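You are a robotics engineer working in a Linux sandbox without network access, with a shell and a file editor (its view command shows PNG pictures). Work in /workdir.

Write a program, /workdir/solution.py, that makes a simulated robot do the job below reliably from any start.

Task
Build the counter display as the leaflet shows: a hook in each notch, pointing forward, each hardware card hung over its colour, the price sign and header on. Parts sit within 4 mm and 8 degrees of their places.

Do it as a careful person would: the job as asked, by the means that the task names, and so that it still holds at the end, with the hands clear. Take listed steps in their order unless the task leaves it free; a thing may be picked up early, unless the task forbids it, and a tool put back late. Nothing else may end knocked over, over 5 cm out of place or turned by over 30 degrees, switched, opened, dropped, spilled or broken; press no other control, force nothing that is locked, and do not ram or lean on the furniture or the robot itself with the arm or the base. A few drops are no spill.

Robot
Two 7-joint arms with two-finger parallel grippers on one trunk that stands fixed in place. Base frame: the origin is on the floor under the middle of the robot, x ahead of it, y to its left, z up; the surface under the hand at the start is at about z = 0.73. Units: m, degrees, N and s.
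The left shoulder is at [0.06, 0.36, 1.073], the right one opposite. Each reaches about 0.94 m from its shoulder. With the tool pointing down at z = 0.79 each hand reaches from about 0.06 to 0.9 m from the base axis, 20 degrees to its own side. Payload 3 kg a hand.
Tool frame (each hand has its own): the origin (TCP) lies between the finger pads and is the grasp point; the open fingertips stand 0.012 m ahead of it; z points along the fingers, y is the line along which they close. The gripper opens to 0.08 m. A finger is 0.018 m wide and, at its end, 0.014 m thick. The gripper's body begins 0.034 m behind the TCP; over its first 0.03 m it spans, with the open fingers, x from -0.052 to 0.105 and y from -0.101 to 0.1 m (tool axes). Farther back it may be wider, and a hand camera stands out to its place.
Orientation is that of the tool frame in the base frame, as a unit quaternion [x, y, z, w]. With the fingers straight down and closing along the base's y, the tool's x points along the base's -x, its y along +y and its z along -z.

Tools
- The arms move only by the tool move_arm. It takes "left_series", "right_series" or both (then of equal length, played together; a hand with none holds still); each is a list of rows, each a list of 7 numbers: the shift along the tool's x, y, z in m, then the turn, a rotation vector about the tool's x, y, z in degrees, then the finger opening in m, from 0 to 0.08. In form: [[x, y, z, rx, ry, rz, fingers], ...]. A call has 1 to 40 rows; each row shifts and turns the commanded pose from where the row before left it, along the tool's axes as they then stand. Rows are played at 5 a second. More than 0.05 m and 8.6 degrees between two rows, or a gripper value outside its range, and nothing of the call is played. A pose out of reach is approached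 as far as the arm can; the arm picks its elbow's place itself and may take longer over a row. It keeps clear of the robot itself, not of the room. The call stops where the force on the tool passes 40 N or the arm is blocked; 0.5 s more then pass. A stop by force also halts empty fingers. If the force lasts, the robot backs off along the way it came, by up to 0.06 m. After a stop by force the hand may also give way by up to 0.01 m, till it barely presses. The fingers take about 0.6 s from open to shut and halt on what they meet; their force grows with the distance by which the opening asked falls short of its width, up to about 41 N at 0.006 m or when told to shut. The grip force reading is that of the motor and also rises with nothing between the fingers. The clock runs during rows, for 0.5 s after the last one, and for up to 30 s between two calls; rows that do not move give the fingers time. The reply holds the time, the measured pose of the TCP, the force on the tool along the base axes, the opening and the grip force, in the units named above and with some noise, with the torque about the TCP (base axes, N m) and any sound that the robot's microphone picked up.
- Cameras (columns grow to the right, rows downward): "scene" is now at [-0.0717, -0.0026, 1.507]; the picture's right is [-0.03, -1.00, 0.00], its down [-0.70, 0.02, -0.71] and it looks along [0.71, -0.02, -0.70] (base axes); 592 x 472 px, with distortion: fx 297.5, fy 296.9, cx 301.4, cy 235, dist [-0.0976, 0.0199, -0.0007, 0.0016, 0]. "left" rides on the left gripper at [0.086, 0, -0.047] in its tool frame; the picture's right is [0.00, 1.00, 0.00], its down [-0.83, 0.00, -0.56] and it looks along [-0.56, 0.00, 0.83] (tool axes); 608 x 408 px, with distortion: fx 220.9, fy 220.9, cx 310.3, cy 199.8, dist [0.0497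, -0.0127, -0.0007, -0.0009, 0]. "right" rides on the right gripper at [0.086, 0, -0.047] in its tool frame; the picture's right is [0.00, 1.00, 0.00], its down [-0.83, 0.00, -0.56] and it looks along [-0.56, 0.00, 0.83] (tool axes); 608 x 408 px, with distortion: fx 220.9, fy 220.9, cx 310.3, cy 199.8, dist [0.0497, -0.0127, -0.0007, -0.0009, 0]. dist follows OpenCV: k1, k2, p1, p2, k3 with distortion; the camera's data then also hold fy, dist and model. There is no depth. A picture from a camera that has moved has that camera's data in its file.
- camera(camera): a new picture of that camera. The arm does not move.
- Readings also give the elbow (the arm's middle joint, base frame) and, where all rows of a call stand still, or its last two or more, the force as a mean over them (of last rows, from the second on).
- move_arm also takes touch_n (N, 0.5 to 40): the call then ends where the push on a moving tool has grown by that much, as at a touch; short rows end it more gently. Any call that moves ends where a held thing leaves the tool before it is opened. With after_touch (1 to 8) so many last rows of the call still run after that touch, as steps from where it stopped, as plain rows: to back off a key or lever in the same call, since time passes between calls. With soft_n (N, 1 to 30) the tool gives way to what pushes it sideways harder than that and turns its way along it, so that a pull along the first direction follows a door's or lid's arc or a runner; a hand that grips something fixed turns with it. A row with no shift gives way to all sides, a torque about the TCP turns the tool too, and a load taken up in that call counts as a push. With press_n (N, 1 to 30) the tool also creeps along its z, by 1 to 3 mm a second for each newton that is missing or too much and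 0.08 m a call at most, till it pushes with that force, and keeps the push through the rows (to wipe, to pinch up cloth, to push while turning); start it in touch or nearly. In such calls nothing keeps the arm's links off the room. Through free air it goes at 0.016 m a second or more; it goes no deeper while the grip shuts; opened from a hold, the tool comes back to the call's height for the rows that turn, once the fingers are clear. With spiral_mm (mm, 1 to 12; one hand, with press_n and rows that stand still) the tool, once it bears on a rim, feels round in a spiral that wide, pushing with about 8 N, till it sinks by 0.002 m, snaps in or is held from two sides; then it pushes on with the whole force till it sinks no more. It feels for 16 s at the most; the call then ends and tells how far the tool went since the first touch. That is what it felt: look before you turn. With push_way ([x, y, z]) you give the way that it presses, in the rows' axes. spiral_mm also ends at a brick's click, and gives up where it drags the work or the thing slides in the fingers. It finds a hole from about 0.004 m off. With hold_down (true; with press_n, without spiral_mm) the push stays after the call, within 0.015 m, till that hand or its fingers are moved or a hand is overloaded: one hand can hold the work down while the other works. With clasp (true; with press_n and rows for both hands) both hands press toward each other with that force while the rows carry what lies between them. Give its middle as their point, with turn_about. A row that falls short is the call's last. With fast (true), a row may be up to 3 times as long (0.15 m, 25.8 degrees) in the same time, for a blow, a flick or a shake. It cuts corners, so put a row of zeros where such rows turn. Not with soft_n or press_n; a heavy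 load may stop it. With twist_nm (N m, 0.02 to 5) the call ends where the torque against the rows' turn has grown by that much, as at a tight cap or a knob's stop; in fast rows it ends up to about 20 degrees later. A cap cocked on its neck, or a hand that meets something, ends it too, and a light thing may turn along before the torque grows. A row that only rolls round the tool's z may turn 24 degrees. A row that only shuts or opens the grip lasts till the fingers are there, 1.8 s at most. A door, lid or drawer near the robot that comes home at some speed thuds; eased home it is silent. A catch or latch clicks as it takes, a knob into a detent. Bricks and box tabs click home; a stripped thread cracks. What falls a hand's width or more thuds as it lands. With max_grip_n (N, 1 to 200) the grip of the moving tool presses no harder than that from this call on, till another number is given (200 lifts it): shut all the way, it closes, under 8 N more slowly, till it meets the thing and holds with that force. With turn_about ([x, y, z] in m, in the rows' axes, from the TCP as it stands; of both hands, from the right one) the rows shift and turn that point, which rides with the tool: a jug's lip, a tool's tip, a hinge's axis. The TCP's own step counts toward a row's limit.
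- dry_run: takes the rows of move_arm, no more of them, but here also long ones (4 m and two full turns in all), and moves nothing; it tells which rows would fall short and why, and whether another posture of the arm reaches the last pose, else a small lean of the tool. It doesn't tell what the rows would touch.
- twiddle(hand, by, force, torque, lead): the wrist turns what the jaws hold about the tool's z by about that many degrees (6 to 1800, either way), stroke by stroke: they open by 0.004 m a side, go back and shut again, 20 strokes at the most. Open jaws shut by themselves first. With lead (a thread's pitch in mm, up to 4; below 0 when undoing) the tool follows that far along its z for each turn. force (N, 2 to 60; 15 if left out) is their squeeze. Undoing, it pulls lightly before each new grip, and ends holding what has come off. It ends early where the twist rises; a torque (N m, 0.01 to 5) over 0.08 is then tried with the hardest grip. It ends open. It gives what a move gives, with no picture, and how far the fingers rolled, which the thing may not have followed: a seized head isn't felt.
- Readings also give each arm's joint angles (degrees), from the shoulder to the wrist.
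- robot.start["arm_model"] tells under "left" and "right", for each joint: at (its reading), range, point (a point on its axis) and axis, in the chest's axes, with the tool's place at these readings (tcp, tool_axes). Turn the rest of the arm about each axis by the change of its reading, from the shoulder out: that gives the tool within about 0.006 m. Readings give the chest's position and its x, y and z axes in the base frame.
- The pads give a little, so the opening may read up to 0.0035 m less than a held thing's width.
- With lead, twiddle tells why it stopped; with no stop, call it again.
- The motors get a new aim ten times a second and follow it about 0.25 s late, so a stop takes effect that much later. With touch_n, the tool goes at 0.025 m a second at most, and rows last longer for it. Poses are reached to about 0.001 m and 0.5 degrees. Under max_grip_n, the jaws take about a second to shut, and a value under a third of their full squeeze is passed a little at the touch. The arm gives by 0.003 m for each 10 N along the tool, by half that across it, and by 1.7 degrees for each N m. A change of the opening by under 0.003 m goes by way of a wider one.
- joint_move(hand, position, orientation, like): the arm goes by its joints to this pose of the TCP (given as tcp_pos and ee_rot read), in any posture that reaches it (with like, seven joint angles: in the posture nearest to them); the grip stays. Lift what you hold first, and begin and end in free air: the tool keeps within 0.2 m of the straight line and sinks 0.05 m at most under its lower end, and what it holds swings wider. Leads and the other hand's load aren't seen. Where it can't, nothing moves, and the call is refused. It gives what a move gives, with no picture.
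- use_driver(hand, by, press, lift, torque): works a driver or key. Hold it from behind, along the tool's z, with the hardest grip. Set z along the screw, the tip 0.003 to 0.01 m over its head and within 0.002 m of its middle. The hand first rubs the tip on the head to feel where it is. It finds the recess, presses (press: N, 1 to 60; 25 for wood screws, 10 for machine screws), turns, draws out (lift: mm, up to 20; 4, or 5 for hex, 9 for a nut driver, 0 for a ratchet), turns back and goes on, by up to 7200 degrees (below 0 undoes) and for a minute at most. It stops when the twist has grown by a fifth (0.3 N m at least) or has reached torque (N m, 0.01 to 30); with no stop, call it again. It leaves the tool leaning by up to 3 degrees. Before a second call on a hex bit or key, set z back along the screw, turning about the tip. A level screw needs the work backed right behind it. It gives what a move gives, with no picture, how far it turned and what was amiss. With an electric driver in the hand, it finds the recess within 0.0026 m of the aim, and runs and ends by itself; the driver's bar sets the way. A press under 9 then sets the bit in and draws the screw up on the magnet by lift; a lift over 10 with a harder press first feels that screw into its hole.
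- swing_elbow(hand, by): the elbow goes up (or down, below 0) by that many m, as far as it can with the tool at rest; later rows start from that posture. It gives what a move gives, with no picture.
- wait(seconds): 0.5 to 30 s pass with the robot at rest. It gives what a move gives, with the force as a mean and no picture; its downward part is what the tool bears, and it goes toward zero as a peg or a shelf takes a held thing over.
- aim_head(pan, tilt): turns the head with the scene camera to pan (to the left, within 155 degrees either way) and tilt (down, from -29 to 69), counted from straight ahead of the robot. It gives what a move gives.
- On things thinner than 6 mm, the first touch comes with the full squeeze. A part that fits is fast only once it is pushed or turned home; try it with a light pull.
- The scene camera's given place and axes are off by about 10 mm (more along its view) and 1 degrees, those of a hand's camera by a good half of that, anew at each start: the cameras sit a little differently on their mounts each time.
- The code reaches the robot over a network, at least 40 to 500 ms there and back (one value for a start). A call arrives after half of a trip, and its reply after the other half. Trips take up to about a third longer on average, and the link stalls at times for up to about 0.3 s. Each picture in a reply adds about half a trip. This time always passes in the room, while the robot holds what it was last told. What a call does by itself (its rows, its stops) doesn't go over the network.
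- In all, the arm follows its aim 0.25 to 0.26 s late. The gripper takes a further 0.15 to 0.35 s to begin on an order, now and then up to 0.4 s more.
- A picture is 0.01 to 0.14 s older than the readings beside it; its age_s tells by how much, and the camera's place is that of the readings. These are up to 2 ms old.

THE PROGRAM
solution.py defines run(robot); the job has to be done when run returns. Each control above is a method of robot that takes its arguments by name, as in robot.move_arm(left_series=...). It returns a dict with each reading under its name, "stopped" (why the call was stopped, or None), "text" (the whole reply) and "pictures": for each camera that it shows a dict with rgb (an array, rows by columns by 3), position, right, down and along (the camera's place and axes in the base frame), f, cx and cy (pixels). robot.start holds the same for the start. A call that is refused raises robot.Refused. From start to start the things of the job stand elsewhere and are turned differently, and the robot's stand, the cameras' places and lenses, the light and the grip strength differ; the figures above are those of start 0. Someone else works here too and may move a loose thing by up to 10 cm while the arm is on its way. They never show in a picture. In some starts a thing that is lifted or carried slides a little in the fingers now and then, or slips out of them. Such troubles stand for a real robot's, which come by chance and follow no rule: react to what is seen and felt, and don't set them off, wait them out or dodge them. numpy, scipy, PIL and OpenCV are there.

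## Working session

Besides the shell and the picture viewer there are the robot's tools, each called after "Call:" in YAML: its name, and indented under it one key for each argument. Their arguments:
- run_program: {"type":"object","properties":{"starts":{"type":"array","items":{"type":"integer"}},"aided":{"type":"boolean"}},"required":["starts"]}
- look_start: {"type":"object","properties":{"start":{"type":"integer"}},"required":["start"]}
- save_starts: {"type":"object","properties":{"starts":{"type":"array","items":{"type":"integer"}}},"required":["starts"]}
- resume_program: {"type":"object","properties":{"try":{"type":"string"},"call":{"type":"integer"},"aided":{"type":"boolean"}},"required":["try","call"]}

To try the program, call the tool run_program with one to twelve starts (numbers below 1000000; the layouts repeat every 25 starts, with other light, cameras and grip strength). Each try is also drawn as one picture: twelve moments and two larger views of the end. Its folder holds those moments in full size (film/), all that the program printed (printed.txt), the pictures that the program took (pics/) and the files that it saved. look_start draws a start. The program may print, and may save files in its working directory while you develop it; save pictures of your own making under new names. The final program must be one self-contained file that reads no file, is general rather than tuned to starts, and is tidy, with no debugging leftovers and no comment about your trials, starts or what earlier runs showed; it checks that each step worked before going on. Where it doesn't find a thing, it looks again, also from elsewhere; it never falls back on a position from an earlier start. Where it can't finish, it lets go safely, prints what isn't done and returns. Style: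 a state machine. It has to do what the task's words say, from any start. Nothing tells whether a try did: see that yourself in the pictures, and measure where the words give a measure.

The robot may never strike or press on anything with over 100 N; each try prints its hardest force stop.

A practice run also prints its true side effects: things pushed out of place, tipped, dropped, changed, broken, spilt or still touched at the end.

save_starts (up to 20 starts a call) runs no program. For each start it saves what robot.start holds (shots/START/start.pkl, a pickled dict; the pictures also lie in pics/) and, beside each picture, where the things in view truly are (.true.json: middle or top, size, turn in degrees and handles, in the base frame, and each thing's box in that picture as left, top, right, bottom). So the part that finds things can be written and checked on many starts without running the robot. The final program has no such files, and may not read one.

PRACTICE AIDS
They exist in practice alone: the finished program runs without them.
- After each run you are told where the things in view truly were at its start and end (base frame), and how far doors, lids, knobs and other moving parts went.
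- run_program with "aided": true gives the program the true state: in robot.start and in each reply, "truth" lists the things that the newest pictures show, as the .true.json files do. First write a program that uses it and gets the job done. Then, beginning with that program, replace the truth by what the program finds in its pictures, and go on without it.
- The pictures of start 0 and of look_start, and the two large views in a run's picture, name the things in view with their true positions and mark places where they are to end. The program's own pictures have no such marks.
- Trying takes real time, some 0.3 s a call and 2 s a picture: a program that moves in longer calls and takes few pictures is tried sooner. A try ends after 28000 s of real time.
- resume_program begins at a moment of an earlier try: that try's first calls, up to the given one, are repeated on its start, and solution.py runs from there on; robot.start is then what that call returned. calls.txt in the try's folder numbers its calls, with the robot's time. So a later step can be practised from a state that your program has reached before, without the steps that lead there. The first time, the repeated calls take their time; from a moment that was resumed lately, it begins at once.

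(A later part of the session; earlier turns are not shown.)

```bash
cd /workdir && cat src/e_view.py src/f_world.py
```

```text
# ---------------------------------------------------------------- pictures and edge fitting

# Each paint as it looks in shade and in full light, with the light made neutral.
PALETTE = {Paint.BOARD: ((121, 99, 65), (148, 125, 88)), Paint.TABLE: ((70, 81, 70), (82, 102, 94)),
           Paint.TEAL: ((29, 38, 34), (44, 61, 63)), Paint.ORANGE: ((45, 12, 3), (120, 50, 20)),
           Paint.BROWN: ((54, 34, 17), (84, 59, 36)), Paint.WHITE: ((137, 127, 105), (189, 187, 171)),
           Paint.BLACK: ((20, 17, 14), (34, 33, 32)), Paint.STEEL: ((96, 81, 63), (136, 123, 107)),
           Paint.RED: ((154, 24, 20), (142, 52, 50)), Paint.YELLOW: ((201, 169, 26), (190, 167, 60)),
           Paint.BLUE: ((33, 70, 150), (56, 86, 148)), Paint.GREEN: ((38, 102, 48), (60, 110, 70)),
           Paint.DIGITS: ((105, 40, 32), (150, 112, 98))}
NEAR = 0.17


def colour_features(rgb):
    """Brightness, red against green and yellow against blue, all as logarithms."""
    return np.log(np.float32(rgb) + 6) @ np.float32([[1 / 3, 1, 0.5], [1 / 3, -1, 0.5], [1 / 3, 0, -1]])


def colour_model(paint):
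    """Middle of a paint's colours and the matrix that scales their scatter to one."""
    if paint is Paint.ANY:
        return np.float32([4.3, 0, 0.2]), np.diag(np.float32([1.2, 3, 2.5]))
    dull, bright = colour_features(PALETTE[paint])
    middle, span = (dull + bright) / 2, (bright - dull) / 2
    vivid = 1 + np.linalg.norm(middle[1:])
    scatter = np.diag([0.25, 0.04 * vivid, 0.06 * vivid]) ** 2 + np.outer(span, span)
    return middle, np.linalg.cholesky(np.linalg.inv(scatter)).astype(np.float32)


MIDDLES, SCALES = map(np.array, zip(*map(colour_model, (Paint.ANY, *PALETTE))))


def given_pose(picture):
    axes = np.column_stack([picture["right"], picture["down"], picture["along"]])
    return pose(picture["position"], Rotation.from_matrix(axes).as_matrix())


class Lens:
    """A camera; `correction` tells how it truly sits, relative to the place that its pictures give."""

    def __init__(self, picture):
        self.height, self.width = picture["rgb"].shape[:2]
        self.focus = np.array([picture["f"], picture.get("fy", picture["f"])])
        self.centre = np.array([picture["cx"], picture["cy"]])
        self.dist = np.array(picture.get("dist", np.zeros(5)), float)
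        self.correction, self.balance = np.eye(4), np.zeros(3, np.float32)
        pixels = np.stack(np.meshgrid(np.arange(0, self.width, 2), np.arange(0, self.height, 2)), -1) + 0.5
        self.grid = np.ascontiguousarray(self.rays(pixels).T.reshape(3, *pixels.shape[:2]), np.float32)

    def rays(self, pixels):
        matrix = np.array([[self.focus[0], 0, self.centre[0]], [0, self.focus[1], self.centre[1]], [0, 0, 1]])
        flat = cv2.undistortPoints(np.asarray(pixels, float).reshape(-1, 1, 2), matrix, self.dist)[:, 0]
        return unit(np.c_[flat, np.ones(len(flat))])

    def project(self, x, y, z):
        """Columns and rows of points in the camera's frame, and which of them fall inside the picture."""
        k1, k2, p1, p2, k3 = self.dist.tolist()
        (fx, fy), (cx, cy) = self.focus.tolist(), self.centre.tolist()
        depth = np.maximum(z, 1e-3)
        x, y = x / depth, y / depth
        r2 = np.minimum(x * x + y * y, 3.5)
        radial = 1 + r2 * (k1 + r2 * (k2 + r2 * k3)) + 2 * (p1 * y + p2 * x)
        u, v = (x * radial + p2 * r2) * fx + cx, (y * radial + p1 * r2) * fy + cy
        return u, v, (z > 0.015) & (u > 2) & (v > 2) & (u < self.width - 3) & (v < self.height - 3)


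class View:
    """One picture; `blockers` are the parts of the robot that it may show, `play` scales how far its pose may be off."""

    def __init__(self, picture, lens, blockers):
        self.rgb = np.ascontiguousarray(picture["rgb"][..., :3])
        self.given, self.lens, self.blockers, self.play = given_pose(picture), lens, blockers, 1.0
        self.tone = cv2.GaussianBlur((np.float32(self.rgb) / 255) ** 1.6, (0, 0), 0.5)
        self.costs = self.least_costs = None

    @property
    def camera(self):
        return self.given @ self.lens.correction

    @property
    def eye(self):
        return self.camera[:3, 3]

    def project(self, points):
        """Pixels of points in the base frame, and which of them fall inside the picture."""
        C = self.camera
        u, v, inside = self.lens.project(*np.moveaxis((points - C[:3, 3]) @ C[:3, :3], -1, 0))
        return np.stack([u, v], -1), inside

    def on_level(self, pixels, z):
        rays = self.lens.rays(pixels) @ self.camera[:3, :3].T
        return self.eye + rays * ((z - self.eye[2]) / np.minimum(rays[:, 2], -1e-3))[:, None]

    def weigh_colours(self, known):
        """Find how badly each paint explains each pixel; what is known to be in view sets the white balance."""
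        features = colour_features(self.rgb)
        paints = self.render(known + self.blockers)[1]
        plain = np.isin(paints, (Paint.BOARD, Paint.TABLE, Paint.TEAL))
        if plain.sum() > 1500:
            self.lens.balance = np.median(features[::2, ::2][plain] - MIDDLES[paints[plain]], axis=0)
        features = np.ascontiguousarray((features.reshape(-1, 3) - self.lens.balance).T)
        density = np.array([scale.diagonal().prod() * (1 + ((scale.T @ (features - middle[:, None])) ** 2).sum(0) / 5) ** -4
                            for middle, scale in zip(MIDDLES, SCALES)])
        self.costs = np.int8(-16 * np.log(0.05 + density / density.mean(0)))
        self.costs[Paint.ANY] = 0
        self.least_costs = self.costs.min(0)
        self.costs = np.vstack([self.costs, self.least_costs])
        streak = np.linalg.norm(colour_features(self.rgb) - colour_features(cv2.medianBlur(self.rgb, 11)), axis=2)
        streak = cv2.GaussianBlur(np.minimum(streak / 0.25, 1), (0, 0), 0.8).ravel()
        self.costs[Paint.STEEL] = np.minimum(self.costs[Paint.STEEL], self.least_costs + 30 - 90 * streak)

    def seen_edges(self, shape, T, others):
        """Which points on the edges of a placed shape this view shows."""
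        points, tangents = self.edges(shape, T)
        shown = np.flatnonzero(self.project(points)[1] & (np.abs((tangents * unit(points - self.eye)).sum(1)) < 0.95))
        if len(shown):
            reach = np.linalg.norm(others.halves, axis=1) + np.linalg.norm(shape.high - shape.low) / 2
            sight = along(self.eye, apply(T, shape.middle), 0.03)
            others = others.only(np.linalg.norm(others.poses[:, None, :3, 3] - sight, axis=2).min(1) < reach + 0.015)
            shown = shown[~(shape.opaque.carried(T).grown(-1e-4) + others).hide(points[shown], self.eye)]
        return shown

    def edges(self, shape, T, which=slice(None)):
        """Points on the edges of a placed shape, those of rods on their rims as seen from here, and their tangents."""
        points, tangents = apply(T, shape.points[which]), shape.tangents[which] @ T[:3, :3].T
        return points + unit(cross(tangents, points - self.eye)) * shape.radii[which, None], tangents

    def match(self, points, tangents, reach):
        """Search across each projected edge for a step in colour, up to `reach` pixels away; close by, pixels count less.

        Gives the step's offset (pixels), its clarity (0 to 1), the offset's slopes with the point's place,
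        and the edge's scale (pixels to the metre)."""
        zoom = np.maximum(NEAR / ((points - self.eye) @ self.camera[:3, 2]), 1)[:, None, None]
        pixels = self.project(points[:, None] + 1e-5 * np.eye(4, 3, -1))[0]
        pixels, slopes = pixels[:, 0], (pixels[:, 1:] - pixels[:, :1]) / 1e-5 / zoom
        way = np.einsum("nji,nj->ni", slopes, tangents)
        scale, way = np.linalg.norm(way, axis=1), unit(way)
        normal = np.c_[-way[:, 1], way[:, 0]]
        steps = np.arange(-np.ceil(2 * reach) - 3, np.ceil(2 * reach) + 4) / 2
        profile = 0
        for side in (-1, 0, 1):
            at = np.float32(pixels[:, None] + zoom * (side * way[:, None] + steps[:, None] * normal[:, None]))
            profile = profile + cv2.remap(self.tone, at, None, cv2.INTER_CUBIC, borderMode=cv2.BORDER_REPLICATE) / 3
        change = profile[:, 2:] - profile[:, :-2]
        contrast = np.linalg.norm(change / (np.abs(profile[:, 1:-1]) + 0.015) ** 0.7, axis=2)[:, 1:-1]
        change = np.linalg.norm(change, axis=2)
        left, mid, right = change[:, :-2], change[:, 1:-1], change[:, 2:]
        steps = steps[2:-2]
        contrast *= (mid >= left) & (mid > right)
        best = (np.arange(len(points)), (contrast * np.exp(-(steps / reach) ** 2)).argmax(1))
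        left, mid, right, contrast = left[best], mid[best], right[best], contrast[best]
        offset = steps[best[1]] + 0.25 * np.clip((right - left) / np.maximum(2 * mid - left - right, 1e-9), -1, 1)
        return offset, contrast ** 2 / (contrast ** 2 + 0.13 ** 2), np.einsum("ni,nji->nj", normal, slopes), scale

    def render(self, boxes):
        """Distance and paint of the nearest box at every second pixel."""
        C = self.camera
        size = np.array(self.lens.grid.shape[1:])
        depth, paints = np.full(size, np.inf, np.float32), np.zeros(size, np.uint8)
        corners = boxes.corners()
        pixels = self.project(corners)[0][..., ::-1] / 2
        ahead = (corners - C[:3, 3]) @ C[:3, 2] > 0.01
        pad = 2 + 0.03 * np.ptp(pixels, axis=1).max(1, keepdims=True)
        whole = ~ahead.all(1, keepdims=True)
        lows = np.clip(np.where(whole, 0, pixels.min(1) - pad), 0, size).astype(int)
        highs = np.clip(np.where(whole, size, pixels.max(1) + pad), 0, size).astype(int)
        for k in np.flatnonzero(ahead.any(1) & (lows < highs).all(1)):
            window = np.s_[lows[k, 0]:highs[k, 0], lows[k, 1]:highs[k, 1]]
            seen_from = (inv(boxes.poses[k]) @ C).astype(np.float32)
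            pace = 1 / (np.tensordot(seen_from[:3, :3], self.lens.grid[(slice(None), *window)], 1) + np.float32(1e-12))
            middle, span = -seen_from[:3, 3, None, None] * pace, np.abs(pace) * np.float32(boxes.halves[k, :, None, None])
            enter, leave = (middle - span).max(0), (middle + span).min(0)
            hit = (enter < leave) & (enter > 0) & (enter < depth[window])
            depth[window][hit], paints[window][hit] = enter[hit], boxes.paints[k]
        return depth, paints


def twist_slopes(T, points, slopes):
    """How measures with these slopes at the points change as a twist of the frame T carries the points along."""
    slopes = slopes @ T[:3, :3]
    return np.c_[slopes, cross(apply(inv(T), points), slopes)]


class Guess:
    """A shape's pose that may be off by a twist of the frame `anchor` of about the size `spread`."""

    def __init__(self, shape, T, spread, anchor=None):
        self.shape, self.first, self.spread = shape, T, spread
        self.anchor = pose(apply(T, shape.middle)) if anchor is None else anchor
        self.change, self.covariance = np.zeros(6), np.diag(spread ** 2)
        self.edge_length = self.edge_support = 0.0

    def changed(self, change):
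        return self.anchor @ twist(change) @ inv(self.anchor) @ self.first

    @property
    def pose(self):
        return self.changed(self.change)

    def doubt(self, points):
        """The greatest uncertainty (m) in the place of any of these points of the shape."""
        slopes = twist_slopes(self.anchor, np.repeat(apply(self.pose, points), 3, 0), np.tile(np.eye(3), (len(points), 1)))
        return float(np.sqrt(((slopes @ self.covariance) * slopes).sum(1).reshape(-1, 3).sum(1).max()))


def pinched(shape, T, tool, mm):
    """A guess at a shape that may have slid between the pads of a tool by about so many mm."""
    return Guess(shape, T, spread_of((mm, 0.4, mm), (0.6, 1.5 * mm, 0.6)), tool)


def adjust(guesses, views, others, reaches=(3, 2, 2, 1.5, 1.2), lenses=()):
    """Fit the guesses, and how the named lenses sit, to the edges in the views.

    Each view may be slightly off as well; gives copies of them that are set right."""
    spreads = np.array([guess.spread for guess in guesses] + [spread_of(20, 2)] * len(lenses)
                       + [spread_of(0.4, 0.05) * view.play for view in views])
    state = np.zeros_like(spreads)
    state[:len(guesses)] = [guess.change for guess in guesses]
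    drifting = [copy.copy(view) for view in views]
    corrections = [lens.correction for lens in lenses]
    shown = {}
    for stage, reach in enumerate(reaches):
        H = np.diag(spreads.ravel() ** -2)
        pull = -H @ state.ravel()
        for k, guess in enumerate(guesses):
            T = guess.pose
            guess.edge_length = guess.edge_support = 0.0
            around = sum((other.shape.shown.carried(other.pose) for other in guesses if other is not guess), others)
            for n, view in enumerate(drifting):
                if stage in (0, len(reaches) // 2):
                    shown[k, n] = view.seen_edges(guess.shape, T, around.grown(-4e-4) + view.blockers)
                if not len(shown[k, n]):
                    continue
                points, tangents = view.edges(guess.shape, T, shown[k, n])
                offset, clarity, slopes, scale = view.match(points, tangents, reach)
                length = scale * guess.shape.spacing
                guess.edge_length += length.sum()
                guess.edge_support += length @ (clarity * np.exp(-(offset / 0.9) ** 2))
                weights = 1.6 * np.minimum(length, 4) * clarity / (1 + (offset / (0.3 * reach)) ** 2)
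                A = np.zeros((len(points), *state.shape))
                A[:, k] = twist_slopes(guess.anchor @ twist(guess.change), points, slopes)
                A[:, n - len(views)] = -twist_slopes(view.camera, points, slopes)
                if view.lens in lenses:
                    A[:, len(guesses) + lenses.index(view.lens)] = A[:, n - len(views)]
                A = A.reshape(len(points), -1)
                H += A.T @ (A * weights[:, None])
                pull += A.T @ (weights * offset)
        covariance = np.linalg.inv(H)
        state += (covariance @ pull).reshape(-1, 6)
        for k, guess in enumerate(guesses):
            guess.change, guess.covariance = state[k].copy(), covariance[6 * k:6 * k + 6, 6 * k:6 * k + 6]
        for lens, correction, change in zip(lenses, corrections, state[len(guesses):]):
            lens.correction = correction @ twist(change)
        for view, original, change in zip(drifting, views, state[-len(views):]):
            view.given = original.given @ twist(change)
    return drifting


# ---------------------------------------------------------------- what is known of the table

class Trouble(Exception):
    """A step did not go as planned."""


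class Part:
    """`misses` lists the grips that came to nothing, as tool poses in the part's frame."""

    def __init__(self, kind, colour=None):
        self.kind, self.colour = kind, colour
        self.shape = card_shape(colour) if colour else kind.shape
        self.name = f"{colour.name.lower()} {kind.name}" if colour else kind.name
        self.pose = self.last_seen = None
        self.misses, self.missing = [], False

    @property
    def solid(self):
        return self.shape.solid.carried(self.pose)

    @property
    def middle(self):
        return apply(self.pose, self.shape.middle)

    def marks(self, T=None):
        """Some points strewn over the part, where it is or else at T."""
        return apply(self.pose if T is None else T, self.shape.skin[:30])

    def like(self, T):
        """Of the poses in which the part looks as it does now, the one nearest to T."""
        return min((self.pose @ twin for twin in self.kind.twins), key=lambda same: gap(same, T)[1])

    def nearest(self, T):
        """Of the poses in which the part would look as at T, the one nearest to its own."""
        return min((T @ twin for twin in self.kind.twins), key=lambda same: gap(same, self.pose)[1])

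    def miss(self, T):
        """How far the part's middle is from where it would be at T, and by how much it is turned."""
        middle = pose(self.shape.middle)
        return gap(self.like(T) @ middle, T @ middle)


class Place:
    """Where a part is to end (mm, in the board's frame), and the places whose parts carry it.

    way: the offsets by which a part leaves the place; at the last but one it is just free
    play: how far it may be off along each axis at that point and still go in; 0 along the way itself
    drop: how far over the place it is let go, where the fingers have no room lower down or nothing may be pressed
    part, found: the part that is in it, and the pose in which that was found to sit
    """

    def __init__(self, name, kind, home, way, play, supports=(), drop=0, colour=None):
        self.name, self.kind, self.colour, self.supports, self.drop = name, kind, colour, supports, drop / 1000
        self.home, self.way, self.play = pose(np.array(home) / 1000), np.array(way) / 1000, np.array(play) / 1000
        self.part, self.found, self.setbacks, self.tries = None, None, 0, 0

    def takes(self, part):
        return part.kind is self.kind and part.colour is self.colour

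    def carried(self):
        return all(support.part for support in self.supports)

    def fill(self, part):
        self.part = part
        for place in (self, *self.supports):
            place.found = place.part.pose


def leaflet_places():
    """The places in the leaflet's order."""
    def upward(depth):
        return [(0, 0, depth + 6), (0, 0, depth + 27)]

    bar_z = PLINTH_TOP + SHOULDER
    hook_z, header_z = bar_z - 1, bar_z + BAR_HEIGHT
    posts = [Place(f"{side} post", POST, (SOCKET_X, y, PLINTH_TOP), upward(36), (2, 2, 0))
             for side, y in zip(("right", "left"), POST_Y)]
    price = Place("price sign", PRICE, (SLOT_X, 0, PLINTH_TOP), upward(9), (0.8, 1.5, 0))
    bar = Place("crossbar", CROSSBAR, (SOCKET_X, 0, bar_z), upward(40), (1.6, 1.6, 0), posts)
    hooks = {y: Place(f"hook over {colour.name.lower()}", HOOK, (SOCKET_X, y, hook_z), upward(23), (0.6, 2, 0), [bar], 6)
             for colour, y in reversed(PATCHES.items())}
    over_the_tip = [(0, 0, 3.7), (-28, 0, 3.7), (-38, 0, 8.7), (-47, 0, 9.2), (-66, 0, 9.2)]
    cards = [Place(f"{colour.name.lower()} card", CARD, (PATCH_X, y, hook_z - HOLE_Z - 0.4), over_the_tip, (0, 3, 3),
                   [hooks[y]], 1.5, colour) for colour, y in PATCHES.items()]
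    header = Place("header", HEADER, (SOCKET_X, 0, header_z), upward(20), (1.6, 1.6, 0), posts)
    return [*posts, price, bar, *hooks.values(), *cards, header]


class World:
    """The board's pose, the leaflet, the parts and their places; a pose is None while it is not known.

    `plinth` is the board's pose again, as the hand that works at the display has last measured it."""

    def __init__(self):
        self.board = self.plinth = None
        self.leaflet = Part(Kind("leaflet", LEAFLET, [], [], [], []))
        self.parts = ([Part(kind) for kind in (CROSSBAR, HEADER, POST, POST, PRICE)]
                      + [Part(CARD, colour) for colour in PATCHES] + [Part(HOOK) for _ in NOTCH_Y])
        self.places = leaflet_places()

    def known(self, *without):
        return [part for part in (self.leaflet, *self.parts) if part.pose is not None and part not in without]

    def place_of(self, part):
        return next((place for place in self.places if place.part is part), None)

    def loose(self, *without):
        return [part for part in self.known(self.leaflet, *without) if not self.place_of(part)]

    def vacate(self, part):
        for place in self.places:
            if place.part is part:
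                place.part = None

    def lose(self, part):
        self.vacate(part)
        part.pose, part.last_seen = None, part.last_seen if part.pose is None else part.pose

    def bears(self, part):
        """Whether the part carries another one that is in its place, and so must be in its own."""
        return any(place.part and support.part is part for place in self.places for support in place.supports)

    def take_stock(self):
        """Note which parts have left their places, and which have come to sit in one."""
        for place in self.places:
            if place.part and not (place.carried() and within(place.part.miss(place.found), *np.multiply(TOLERANCE, 1.5))):
                place.part = None
            for part in self.loose():
                if (not place.part and place.carried() and place.takes(part)
                        and within(part.miss(self.seat(place)), *np.multiply(TOLERANCE, 0.9))):
                    place.fill(part)

    def seat(self, place):
        """The pose in which a part fits the place, as its supports really stand."""
        home = self.plinth @ place.home
        if not place.supports or not place.carried():
            return home
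        if len(place.supports) == 1:
            support = place.supports[0]
            return support.part.like(self.board @ support.home) @ inv(support.home) @ place.home
        right, left = (apply(support.part.pose, POST.shape.high * Z) for support in place.supports)
        return frame((*(right + left)[:2] / 2, home[2, 3]), Z, np.cross(left - right, Z))

    def ground(self):
        return (TABLE + BOARD.solid).carried(self.board)

    def sunk(self, shape, poses):
        """How deep the shape reaches into the board or the table at each pose."""
        on_board = np.float32(inv(self.board) @ poses)
        x, y, z = (on_board[:, :3, :3] @ np.float32(shape.corners.T) + on_board[:, :3, 3:]).transpose(1, 0, 2)
        inside = np.minimum(BOARD.high[0] - np.abs(x), BOARD.high[1] - np.abs(y))
        return np.maximum(np.where(inside > 0, np.minimum(inside, -z), -1), BOARD.low[2] - z).max(1)

    def things(self, *without):
        """All that stands on the board and the table."""
        return sum((part.solid for part in self.known(*without)), (HOLDERS + PLINTH.solid).carried(self.board))

    def obstacles(self, *without):
        """What the arms must keep clear of; before the first survey, all the room in which things may stand."""
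        if self.board is None:
            return UNSEEN_TABLE
        if self.leaflet.pose is None:
            return self.ground() + UNSEEN_THINGS.carried(self.board)
        return self.ground() + self.things(*without)

    def shown(self, *without):
        """The leaflet and the parts, as a camera sees them."""
        return sum((part.shape.shown.carried(part.pose) for part in self.known(*without)), Boxes())

    def drawn(self, *without):
        """All that is known, as a camera sees it."""
        if self.board is None:
            return Boxes()
        return (TABLE + BOARD.shown + HOLDERS + PLINTH.shown).carried(self.board) + self.shown(*without)
```

```bash
cd /workdir && cat src/f_z_find.py
```

```text
# ---------------------------------------------------------------- finding the plinth and the parts

SLIDES = np.array([shift(x, 0, z) @ turn(Y, degrees) for x, z in itertools.product(np.arange(-0.02, 0.021, 0.0025), repeat=2)
                   for degrees in (0, -4, 4, -9, 9, -16, 16, -25, 25, -40, 40)])


def find_patches(view, level):
    """The board's pose and the pixels of the plinth's colour patches, if three or more of them are in view."""
    blobs = []
    for colour, y in PATCHES.items():
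        mask = (view.costs[colour] == view.least_costs) & (view.least_costs < -16)
        _, _, stats, centres = cv2.connectedComponentsWithStats(np.uint8(mask).reshape(view.rgb.shape[:2]))
        for area, centre in zip(stats[1:, 4], centres[1:]):
            if area >= 6:
                spot, right, down = view.on_level(centre + np.eye(3, 2, -1), level)
                if 3e-4 < area * np.linalg.norm(np.cross(right - spot, down - spot)) < 1.8e-3:
                    blobs.append((colour, np.array([PATCH_X, y, PLINTH_TOP + 1]) / 1000, spot, centre))
    best = None
    for (first, home, spot, _), (second, other_home, other_spot, _) in itertools.combinations(blobs, 2):
        if first is second:
            continue
        row = (other_spot - spot) / (other_home - home)[1]
        if abs(np.linalg.norm(row) - 1) > 0.2 or angle(row, Y) > 45:
            continue
        found = {}
        for colour, own_home, own_spot, centre in blobs:
            miss = np.linalg.norm(spot + row * (own_home - home)[1] - own_spot)
            if miss < found.get(colour, (0.008,))[0]:
                found[colour] = (miss, own_home, centre)
        merit = len(found) - 30 * sum(miss for miss, _, _ in found.values())
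        if len(found) >= 3 and (best is None or merit > best[0]):
            board = frame((spot + other_spot) / 2, Z, np.cross(row, Z)) @ pose(-(home + other_home) / 2)
            best = (merit, board, [(own_home, centre) for _, own_home, centre in found.values()])
    return best and best[1:]


def align_patches(board, sightings):
    """Fit the board's pose and the lenses to the middles of the patches; sightings: (view, point, pixel)."""
    lenses = list(dict.fromkeys(view.lens for view, _, _ in sightings))
    corrections = [lens.correction for lens in lenses]
    spreads = np.concatenate([spread_of(50, (0.001, 0.001, 5))] + [spread_of(12, 1)] * len(lenses))

    def misses(state):
        changes = twist((state * spreads).reshape(-1, 6))
        for lens, correction, change in zip(lenses, corrections, changes[1:]):
            lens.correction = correction @ change
        return np.concatenate([view.project(apply(board @ changes[0], point))[0] - pixel
                               for view, point, pixel in sightings] + [0.3 * state])

    state = least_squares(misses, np.zeros(len(spreads)), loss="soft_l1", f_scale=0.5).x
    misses(state)
    return board @ twist((state * spreads)[:6])


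class Sight:
    """What a view shows where a part is not: the cost of each pixel's colour, and the distance behind it."""

    def __init__(self, view, others):
        self.view = view
        depth, paints = view.render(others + view.blockers)
        height, width = view.rgb.shape[:2]
        kernel, pixels = np.ones((3, 3)), np.arange(height * width)
        self.depth, *paints = [a.repeat(2, 0).repeat(2, 1)[:height, :width].ravel()
                               for a in (depth + 0.006, paints, cv2.erode(paints, kernel), cv2.dilate(paints, kernel))]
        self.costs = np.min([np.where(paint == Paint.ANY, view.least_costs + 12, view.costs[paint, pixels])
                             for paint in paints], axis=0).astype(np.int16)

    def gains(self, local, paints):
        """How much better these paints explain the pixels at points in the camera's frame, and which are in sight."""
        u, v, inside = self.view.lens.project(*local)
        pixels = np.where(inside, np.int32(v + 0.5) * self.view.lens.width + np.int32(u + 0.5), 0)
        return (self.costs[pixels] - self.view.costs[paints, pixels]) / np.float32(16), \
            inside & ((local ** 2).sum(0) < self.depth[pixels] ** 2)

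    def exposed(self, shape, T):
        """Indices of the skin points that the shape turns to the camera and does not hide itself."""
        eye = apply(inv(T), self.view.eye)
        facing = np.flatnonzero(((eye - shape.skin) * shape.normals).sum(1) > 0)
        facing = facing[self.view.project(apply(T, shape.skin[facing]))[1]]
        return facing[~shape.opaque.grown(-1e-4).hide(shape.skin[facing], eye)] if len(shape.opaque) > 1 else facing

    def score(self, shape, poses, exposed, most):
        """For each pose, the gain summed over the pixels that the shape covers, and their number."""
        which = exposed[:most]
        points, normals = np.float32(shape.skin[which]), np.float32(shape.normals[which])
        relative = np.float32(inv(self.view.camera) @ poses)
        local = (relative[:, :3, :3] @ points.T + relative[:, :3, 3:]).transpose(1, 0, 2)
        gains, seen = self.gains(local, shape.paints[which])
        facing = np.maximum(inv(relative)[:, :3, 3] @ normals.T - (normals * points).sum(1), 0)
        areas = seen * facing / np.maximum(local[2], 0.04) ** 3
        size = shape.area * self.view.lens.focus.prod() * len(exposed) / max(len(which), 1)
        return (areas * gains).sum(1) * size, areas.sum(1) * size


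class Finder:
    """Searches some views for one part: by its colours first, then by its edges."""

    def __init__(self, world, part, views):
        self.world, self.part, self.shape = world, part, part.shape
        self.others, self.obstacles = world.drawn(part), world.obstacles(part, world.leaflet)
        self.sights = [Sight(view, self.others) for view in views]
        self.random = np.random.default_rng(len(views))
        self.paint = np.bincount(self.shape.paints)[1:].argmax() + 1
        self.core = self.shape.skin[self.shape.paints == self.paint]

    def best_sights(self, T, count=5):
        """The sights that show most of the part at this pose, each with the skin points that it may show."""
        sights = [(sight, sight.exposed(self.shape, T)) for sight in self.sights]
        areas = np.array([sight.score(self.shape, T[None], exposed, 100)[1][0] for sight, exposed in sights])
        return [sights[k] for k in np.argsort(-areas)[:count] if areas[k] > 0]

    def loosely(self, T, mm, along_itself=0.0):
        """A guess whose ends may be off by about so many mm, and that may slide by a share of its size."""
        size = 1000 * (self.shape.high - self.shape.low)
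        radii = np.sqrt((size ** 2).sum() - size ** 2) / 2
        return Guess(self.shape, T, spread_of(mm + along_itself * size, np.minimum(np.degrees(1.5 * mm / radii), 15)),
                     T @ pose(self.core.mean(0)))

    def rate(self, poses, sights, most):
        """The gain at each pose, less a toll for sinking into the ground."""
        gain, area = np.sum([sight.score(self.shape, poses, exposed, most) for sight, exposed in sights], axis=0)
        return gain - 500 * area.mean() * np.maximum(self.world.sunk(self.shape, poses) - 0.001, 0)

    def climb(self, guess, sights, rounds):
        """Raise the gain by sampling round the guess, ever more closely."""
        middle, scatter = np.zeros(6), np.eye(6)
        for stage in range(rounds):
            trials = middle + self.random.standard_normal((120, 6)) @ np.linalg.cholesky(scatter).T
            trials[0] = middle
            poses = guess.changed(trials * guess.spread)
            best = trials[np.argsort(-self.rate(poses, sights, 60 + 40 * stage))[:14]]
            steps, middle = best - middle, best.mean(0)
            scatter = 0.15 * scatter + 0.5 * np.cov(best.T) + 0.3 * steps.T @ steps / len(best) + 1e-4 * np.eye(6)
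        return guess.changed(middle * guess.spread)

    def gain(self, T, sights):
        return np.sum([sight.score(self.shape, T[None], sight.exposed(self.shape, T), 2000) for sight, _ in sights],
                      axis=0)[:, 0]

    def seeds(self, count):
        """Rough poses from all over the table, the likeliest first."""
        step = 0.005
        low, high = np.array([-0.23, -0.62, -0.008]), np.array([0.28, 0.62, 0.03 + np.ptp(self.shape.corners, axis=0).max()])
        high[2] = min(high[2], 0.22)
        size = np.int32((high - low) / step)
        cells = apply(np.float32(self.world.board @ pose(low)), step * np.indices(size, np.float32).reshape(3, -1).T)
        total, weight = np.zeros(len(cells), np.float32), np.full(len(cells), 8, np.float32)
        for sight in self.sights:
            local = np.ascontiguousarray(apply(np.float32(inv(sight.view.camera)), cells).T)
            gains, seen = sight.gains(local, self.paint)
            nearness = seen / np.maximum(local[2], 0.2) ** 2
            total += gains * nearness
            weight += nearness
        field = total / weight
        warm = np.flatnonzero(field > 0)
        field[warm[self.world.leaflet.solid.distance(cells[warm]) < 0.02]] = 0
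        hot = np.flatnonzero(field > max(0.8, 0.3 * field.max()))
        hot = hot[self.obstacles.distance(cells[hot]) > -0.001]
        if not len(hot):
            return []
        trials, rests = 40000, np.array(self.part.kind.rests)
        leans = self.random.standard_normal((trials, 3)) * (1, 1, 0) * self.random.choice((0, 0, 0.15, 0.6), (trials, 1))
        R = Rotation.from_rotvec(leans) * Rotation.from_rotvec(self.random.uniform(0, 2 * np.pi, (trials, 1)) * Z)
        poses = np.tile(np.eye(4), (trials, 1, 1))
        poses[:, :3, :3] = R.as_matrix() @ rests[self.random.integers(len(rests), size=trials), :3, :3]
        poses[:, :3, 3] = (cells[self.random.choice(hot, trials)]
                           - np.einsum("nij,nj->ni", poses[:, :3, :3], self.random.choice(self.core, trials)))
        poses[:, 2, 3] += np.maximum(self.world.sunk(self.shape, poses), 0)
        on_board = np.float32(inv(self.world.board) @ poses)
        points = on_board[:, :3, :3] @ np.float32(self.core[:40].T) + on_board[:, :3, 3:]
        index = np.int32((points - np.float32(low[:, None])) / step + 0.5).transpose(1, 0, 2)
        inside = ((index >= 0) & (index < size[:, None, None])).all(0)
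        merit = np.where(inside, field[np.ravel_multi_index(index, size, mode="clip")], -2).mean(1)
        merit -= 0.5 * np.linalg.norm(leans, axis=1) + 40 * np.maximum(points[:, 2].min(1) - 0.02, 0)
        middles = poses[:, :3, :3] @ self.core.mean(0) + poses[:, :3, 3]
        seeds = []
        while len(seeds) < count and merit.max() > 0:
            best = merit.argmax()
            seeds.append(poses[best])
            merit[np.linalg.norm(middles - middles[best], axis=1) < 0.025] = -np.inf
        return seeds

    def variants(self, T):
        """Other poses in which the part might look much the same."""
        centre, size = self.core.mean(0), np.ptp(self.core, axis=0)
        found = [T]
        for R in Rotation.create_group("O").as_matrix():
            other = T @ pose(centre, R) @ pose(-centre)
            if (np.abs(np.abs(R) @ size - size).max() < 0.01
                    and all(gap(other @ twin, known)[1] > 1 for known in found for twin in self.part.kind.twins)):
                found.append(other)
        return found[1:]

    def polish(self, guess, sights):
        adjust([guess], [sight.view for sight, _ in sights], self.others)
        guess.gain, guess.area = self.gain(guess.pose, sights)
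        guess.merit = guess.gain + 12 * (guess.edge_support - 0.15 * guess.edge_length)
        guess.merit += guess.area * (0.3 * guess.pose[2, 2] - 300 * max(self.world.sunk(self.shape, guess.pose[None])[0] - 0.003, 0))
        return guess

    def supported(self, T, play):
        """Whether the part would touch something at this pose without being inside it; a rod may pass through it."""
        gaps = [self.shape.solid.gaps(T[None], boxes, 0.05)[0]
                for boxes in (self.obstacles, self.obstacles.only(self.obstacles.paints != Paint.STEEL))]
        return gaps[0] < play and gaps[1] > -play

    def trust(self, guess):
        """Above 0 for a fit that may be believed, above 1 for one beyond doubt."""
        if not guess or not guess.area:
            return -1.0
        share = (guess.edge_support - 10) / max(guess.edge_length, 1)
        return min(guess.gain / guess.area - 0.5, (share - (0.27 if self.part.colour else 0.36)) / 0.16)

    def spun(self, T, sights, count):
        """The best of all the ways in which a hook may lie with its saddle at the same spot."""
        turns = np.array([turn(Z, degrees) for degrees in range(0, 360, 4)])
        pitches = np.array([turn(axis, degrees) for axis, degrees in ((Y, 0), (Y, 12), (Y, -12), (Y, 26), (X, 25), (X, -25))])
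        R = (turns[:, None, None] @ pitches[:, None] @ HOOK.rests).reshape(-1, 4, 4)[:, :3, :3]
        centre = self.core.mean(0)
        poses = np.tile(np.eye(4), (len(R), 1, 1))
        poses[:, :3, :3], poses[:, :3, 3] = R, apply(T, centre) - R @ centre
        poses[:, 2, 3] += np.clip(self.world.sunk(self.shape, poses), -0.004, 0.004)
        gain = self.rate(poses, [(sight, np.arange(len(self.shape.skin))) for sight, _ in sights], 250)
        found = []
        for T in poses[np.argsort(-gain)[:200]]:
            if len(found) < count and all(gap(T, other)[1] > 20 for other in found):
                found.append(T)
        return found

    def straightened(self, T):
        """The pose turned about its middle till the part lies level."""
        up = max((rest[2, :3] for twin in self.part.kind.twins for rest in self.part.kind.rests @ twin), key=T[2, :3].dot)
        middle = apply(T, self.core.mean(0))
        return pose(middle, Rotation.align_vectors([Z], [T[:3, :3] @ up])[0].as_matrix()) @ pose(-middle) @ T

    def lowered(self, T):
        """The pose moved up or down a little, to where the part would come to rest."""
        poses = np.array([moved(T, Z * rise) for rise in np.arange(-0.016, 0.008, 0.001)])
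        gaps = self.shape.solid.gaps(poses, self.obstacles, 0.001)
        return poses[(gaps > min(gaps.max(), 0) - 5e-4).argmax()]

    def improve(self, best, starts, sights):
        return max([best] + [self.polish(self.loosely(T, 4), sights) for T in starts], key=lambda guess: guess.merit)

    def fit(self, T, sights):
        """The best fit near a pose, with the part turned in any way."""
        best, fits = self.polish(self.loosely(T, 4), sights), []
        for T in [T] + (self.spun(T, sights, 8) if self.part.kind is HOOK else self.variants(T)):
            own = [(sight, sight.exposed(self.shape, T)) for sight, _ in sights]
            T = self.climb(self.loosely(T, 2, 0.01), own, 5)
            fits.append((self.rate(T[None], own, 2000)[0], T))
        fits.sort(key=lambda fit: -fit[0])
        best = self.improve(best, [T for _, T in fits[:4]], sights)
        best = self.improve(best, [self.lowered(self.straightened(T)) for T in (best.pose, *[T for _, T in fits[:2]])], sights)
        for hop in range(20):
            trust = self.trust(best) if self.supported(best.pose, 0.006) else -1
            if hop >= 3 and trust > 1.3 or hop >= 6 and trust < -0.5:
                break
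            start = self.loosely(best.pose, 2 + hop % 3 * 1.5, 0.01)
            T = start.changed(start.spread * self.random.standard_normal(6))
            best = self.improve(best, [self.lowered(T) if hop % 2 else T], sights)
        rivals = sorted((T for T in self.variants(best.pose) if self.supported(T, 0.008)), key=lambda T: -self.gain(T, sights)[0])
        return self.levelled(self.improve(best, rivals[:3], sights), sights)

    def levelled(self, guess, sights):
        """The fit with the part set straight on the ground, unless the edges speak against that."""
        T = self.straightened(guess.pose)
        depth = self.world.sunk(self.shape, T[None])[0]
        if gap(T, guess.pose)[1] > 12 or abs(depth) > 0.005:
            return guess
        level = Guess(self.shape, moved(T, Z * depth), spread_of((3, 3, 0.4), (0.1, 0.1, 5)))
        return level if self.polish(level, sights).edge_support > 0.95 * guess.edge_support else guess

    def search(self, seeds):
        """The most trustworthy fit that can be reached from any of the seeds, if there is one."""
        rough = []
        for T in seeds:
            sights = self.best_sights(T)
            if sights:
                T = self.spun(T, sights, 1)[0] if self.part.kind is HOOK else T
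                T = self.climb(self.loosely(T, 4, 0.06), [(sight, sight.exposed(self.shape, T)) for sight, _ in sights], 8)
                guess = self.polish(self.loosely(T, 4), sights)
                if guess.gain > 0 and self.supported(guess.pose, 0.012):
                    rough.append((guess.merit / guess.area, guess.pose, sights))
        fits = []
        for _, T, sights in sorted(rough, key=lambda found: -found[0])[:4]:
            guess = self.fit(T, sights)
            if self.trust(guess) > 0 and self.supported(guess.pose, 0.006):
                fits.append(guess)
                if self.trust(guess) > 1:
                    break
        return max(fits, key=self.trust, default=None)

    def shows(self):
        """Whether the views show enough of where the part is thought to be to tell if it is there."""
        T = self.part.pose
        for sight, exposed in self.best_sights(T, 1):
            facing = ((apply(inv(T), sight.view.eye) - self.shape.skin) * self.shape.normals).sum(1) > 0
            local = apply(inv(sight.view.camera) @ T, self.shape.skin[exposed]).T
            return (sight.gains(local, self.shape.paints[exposed])[1].sum() > 0.45 * facing.sum()
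                    and sight.score(self.shape, T[None], exposed, 300)[1][0] > 250)
        return False

    def follow(self, *other_poses):
        """The best fit near the part's pose or near the other poses at which it may be."""
        sights = self.best_sights(self.part.pose)
        if not sights:
            return None
        best = max((self.polish(self.loosely(T, 1.5), sights) for T in (self.part.pose, *other_poses)),
                   key=lambda guess: guess.merit)
        if self.trust(best) < 1:
            starts = [self.climb(self.loosely(self.part.pose, mm, 0.01), sights, 6) for mm in (2, 4)]
            starts += [self.lowered(T) for T in (*starts, self.straightened(self.part.pose))]
            other = self.improve(best, starts, sights)
            best = other if self.trust(other) > self.trust(best) + 0.3 else best
        return self.levelled(best, sights)

    def in_hand(self, tool, width):
        """The best fit between the pads of a tool; the part is taken to have slid in them only if that fits far better."""
        near = functools.partial(pinched, self.shape, tool=tool)
        sights = [(sight, np.arange(len(self.shape.skin))) for sight in self.sights]
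        best = unmoved = self.polish(near(self.part.pose, mm=1), sights)
        poses = tool @ SLIDES @ inv(tool) @ self.part.pose
        poses = poses[np.argsort(-self.rate(poses, sights, 300))[:200]]
        starts = []
        for T in [self.part.pose, *poses[self.part.kind.pinch(inv(poses) @ tool, width)[1]]]:
            if len(starts) < 5 and all(np.abs(apply(T, self.shape.corners) - apply(other, self.shape.corners)).max() > 0.004
                                       for other in starts):
                starts.append(T)
        for T in starts:
            T = self.climb(near(T, mm=2), [(sight, sight.exposed(self.shape, T)) for sight in self.sights], 5)
            guess = self.polish(near(self.polish(near(T, mm=2), sights).pose, mm=2), sights)
            best = max(best, guess, key=lambda guess: guess.merit)
        return best if self.trust(best) > max(self.trust(unmoved), -0.3) + 0.3 else unmoved

    def leaflet(self):
        """The leaflet leans back on the table behind the board."""
        feet = np.array([self.world.board @ shift(x, y, -0.004) @ turn(Z, degrees) for degrees in range(-12, 13, 4)
                         for x in np.arange(0.19, 0.3, 0.01) for y in np.arange(-0.2, 0.21, 0.015)])
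        lean = turn(Y, LEAFLET_LEAN)
        sights = self.best_sights(feet[len(feet) // 2] @ lean, 10)
        gains = sum(sight.score(LEAFLET, feet @ lean, exposed, 300)[0] for sight, exposed in sights).reshape(7, -1)
        guesses = [Guess(LEAFLET, foot @ lean, spread_of((10, 10, 1), (0.1, 0.5, 3)), foot)
                   for foot in feet.reshape(7, -1, 4, 4)[range(7), gains.argmax(1)]]
        for guess in guesses:
            adjust([guess], [sight.view for sight, _ in sights], self.others, (12, 10, 8, 6, 4, 3, 2, 1.5))
        return max(guesses, key=lambda guess: guess.edge_support)
```

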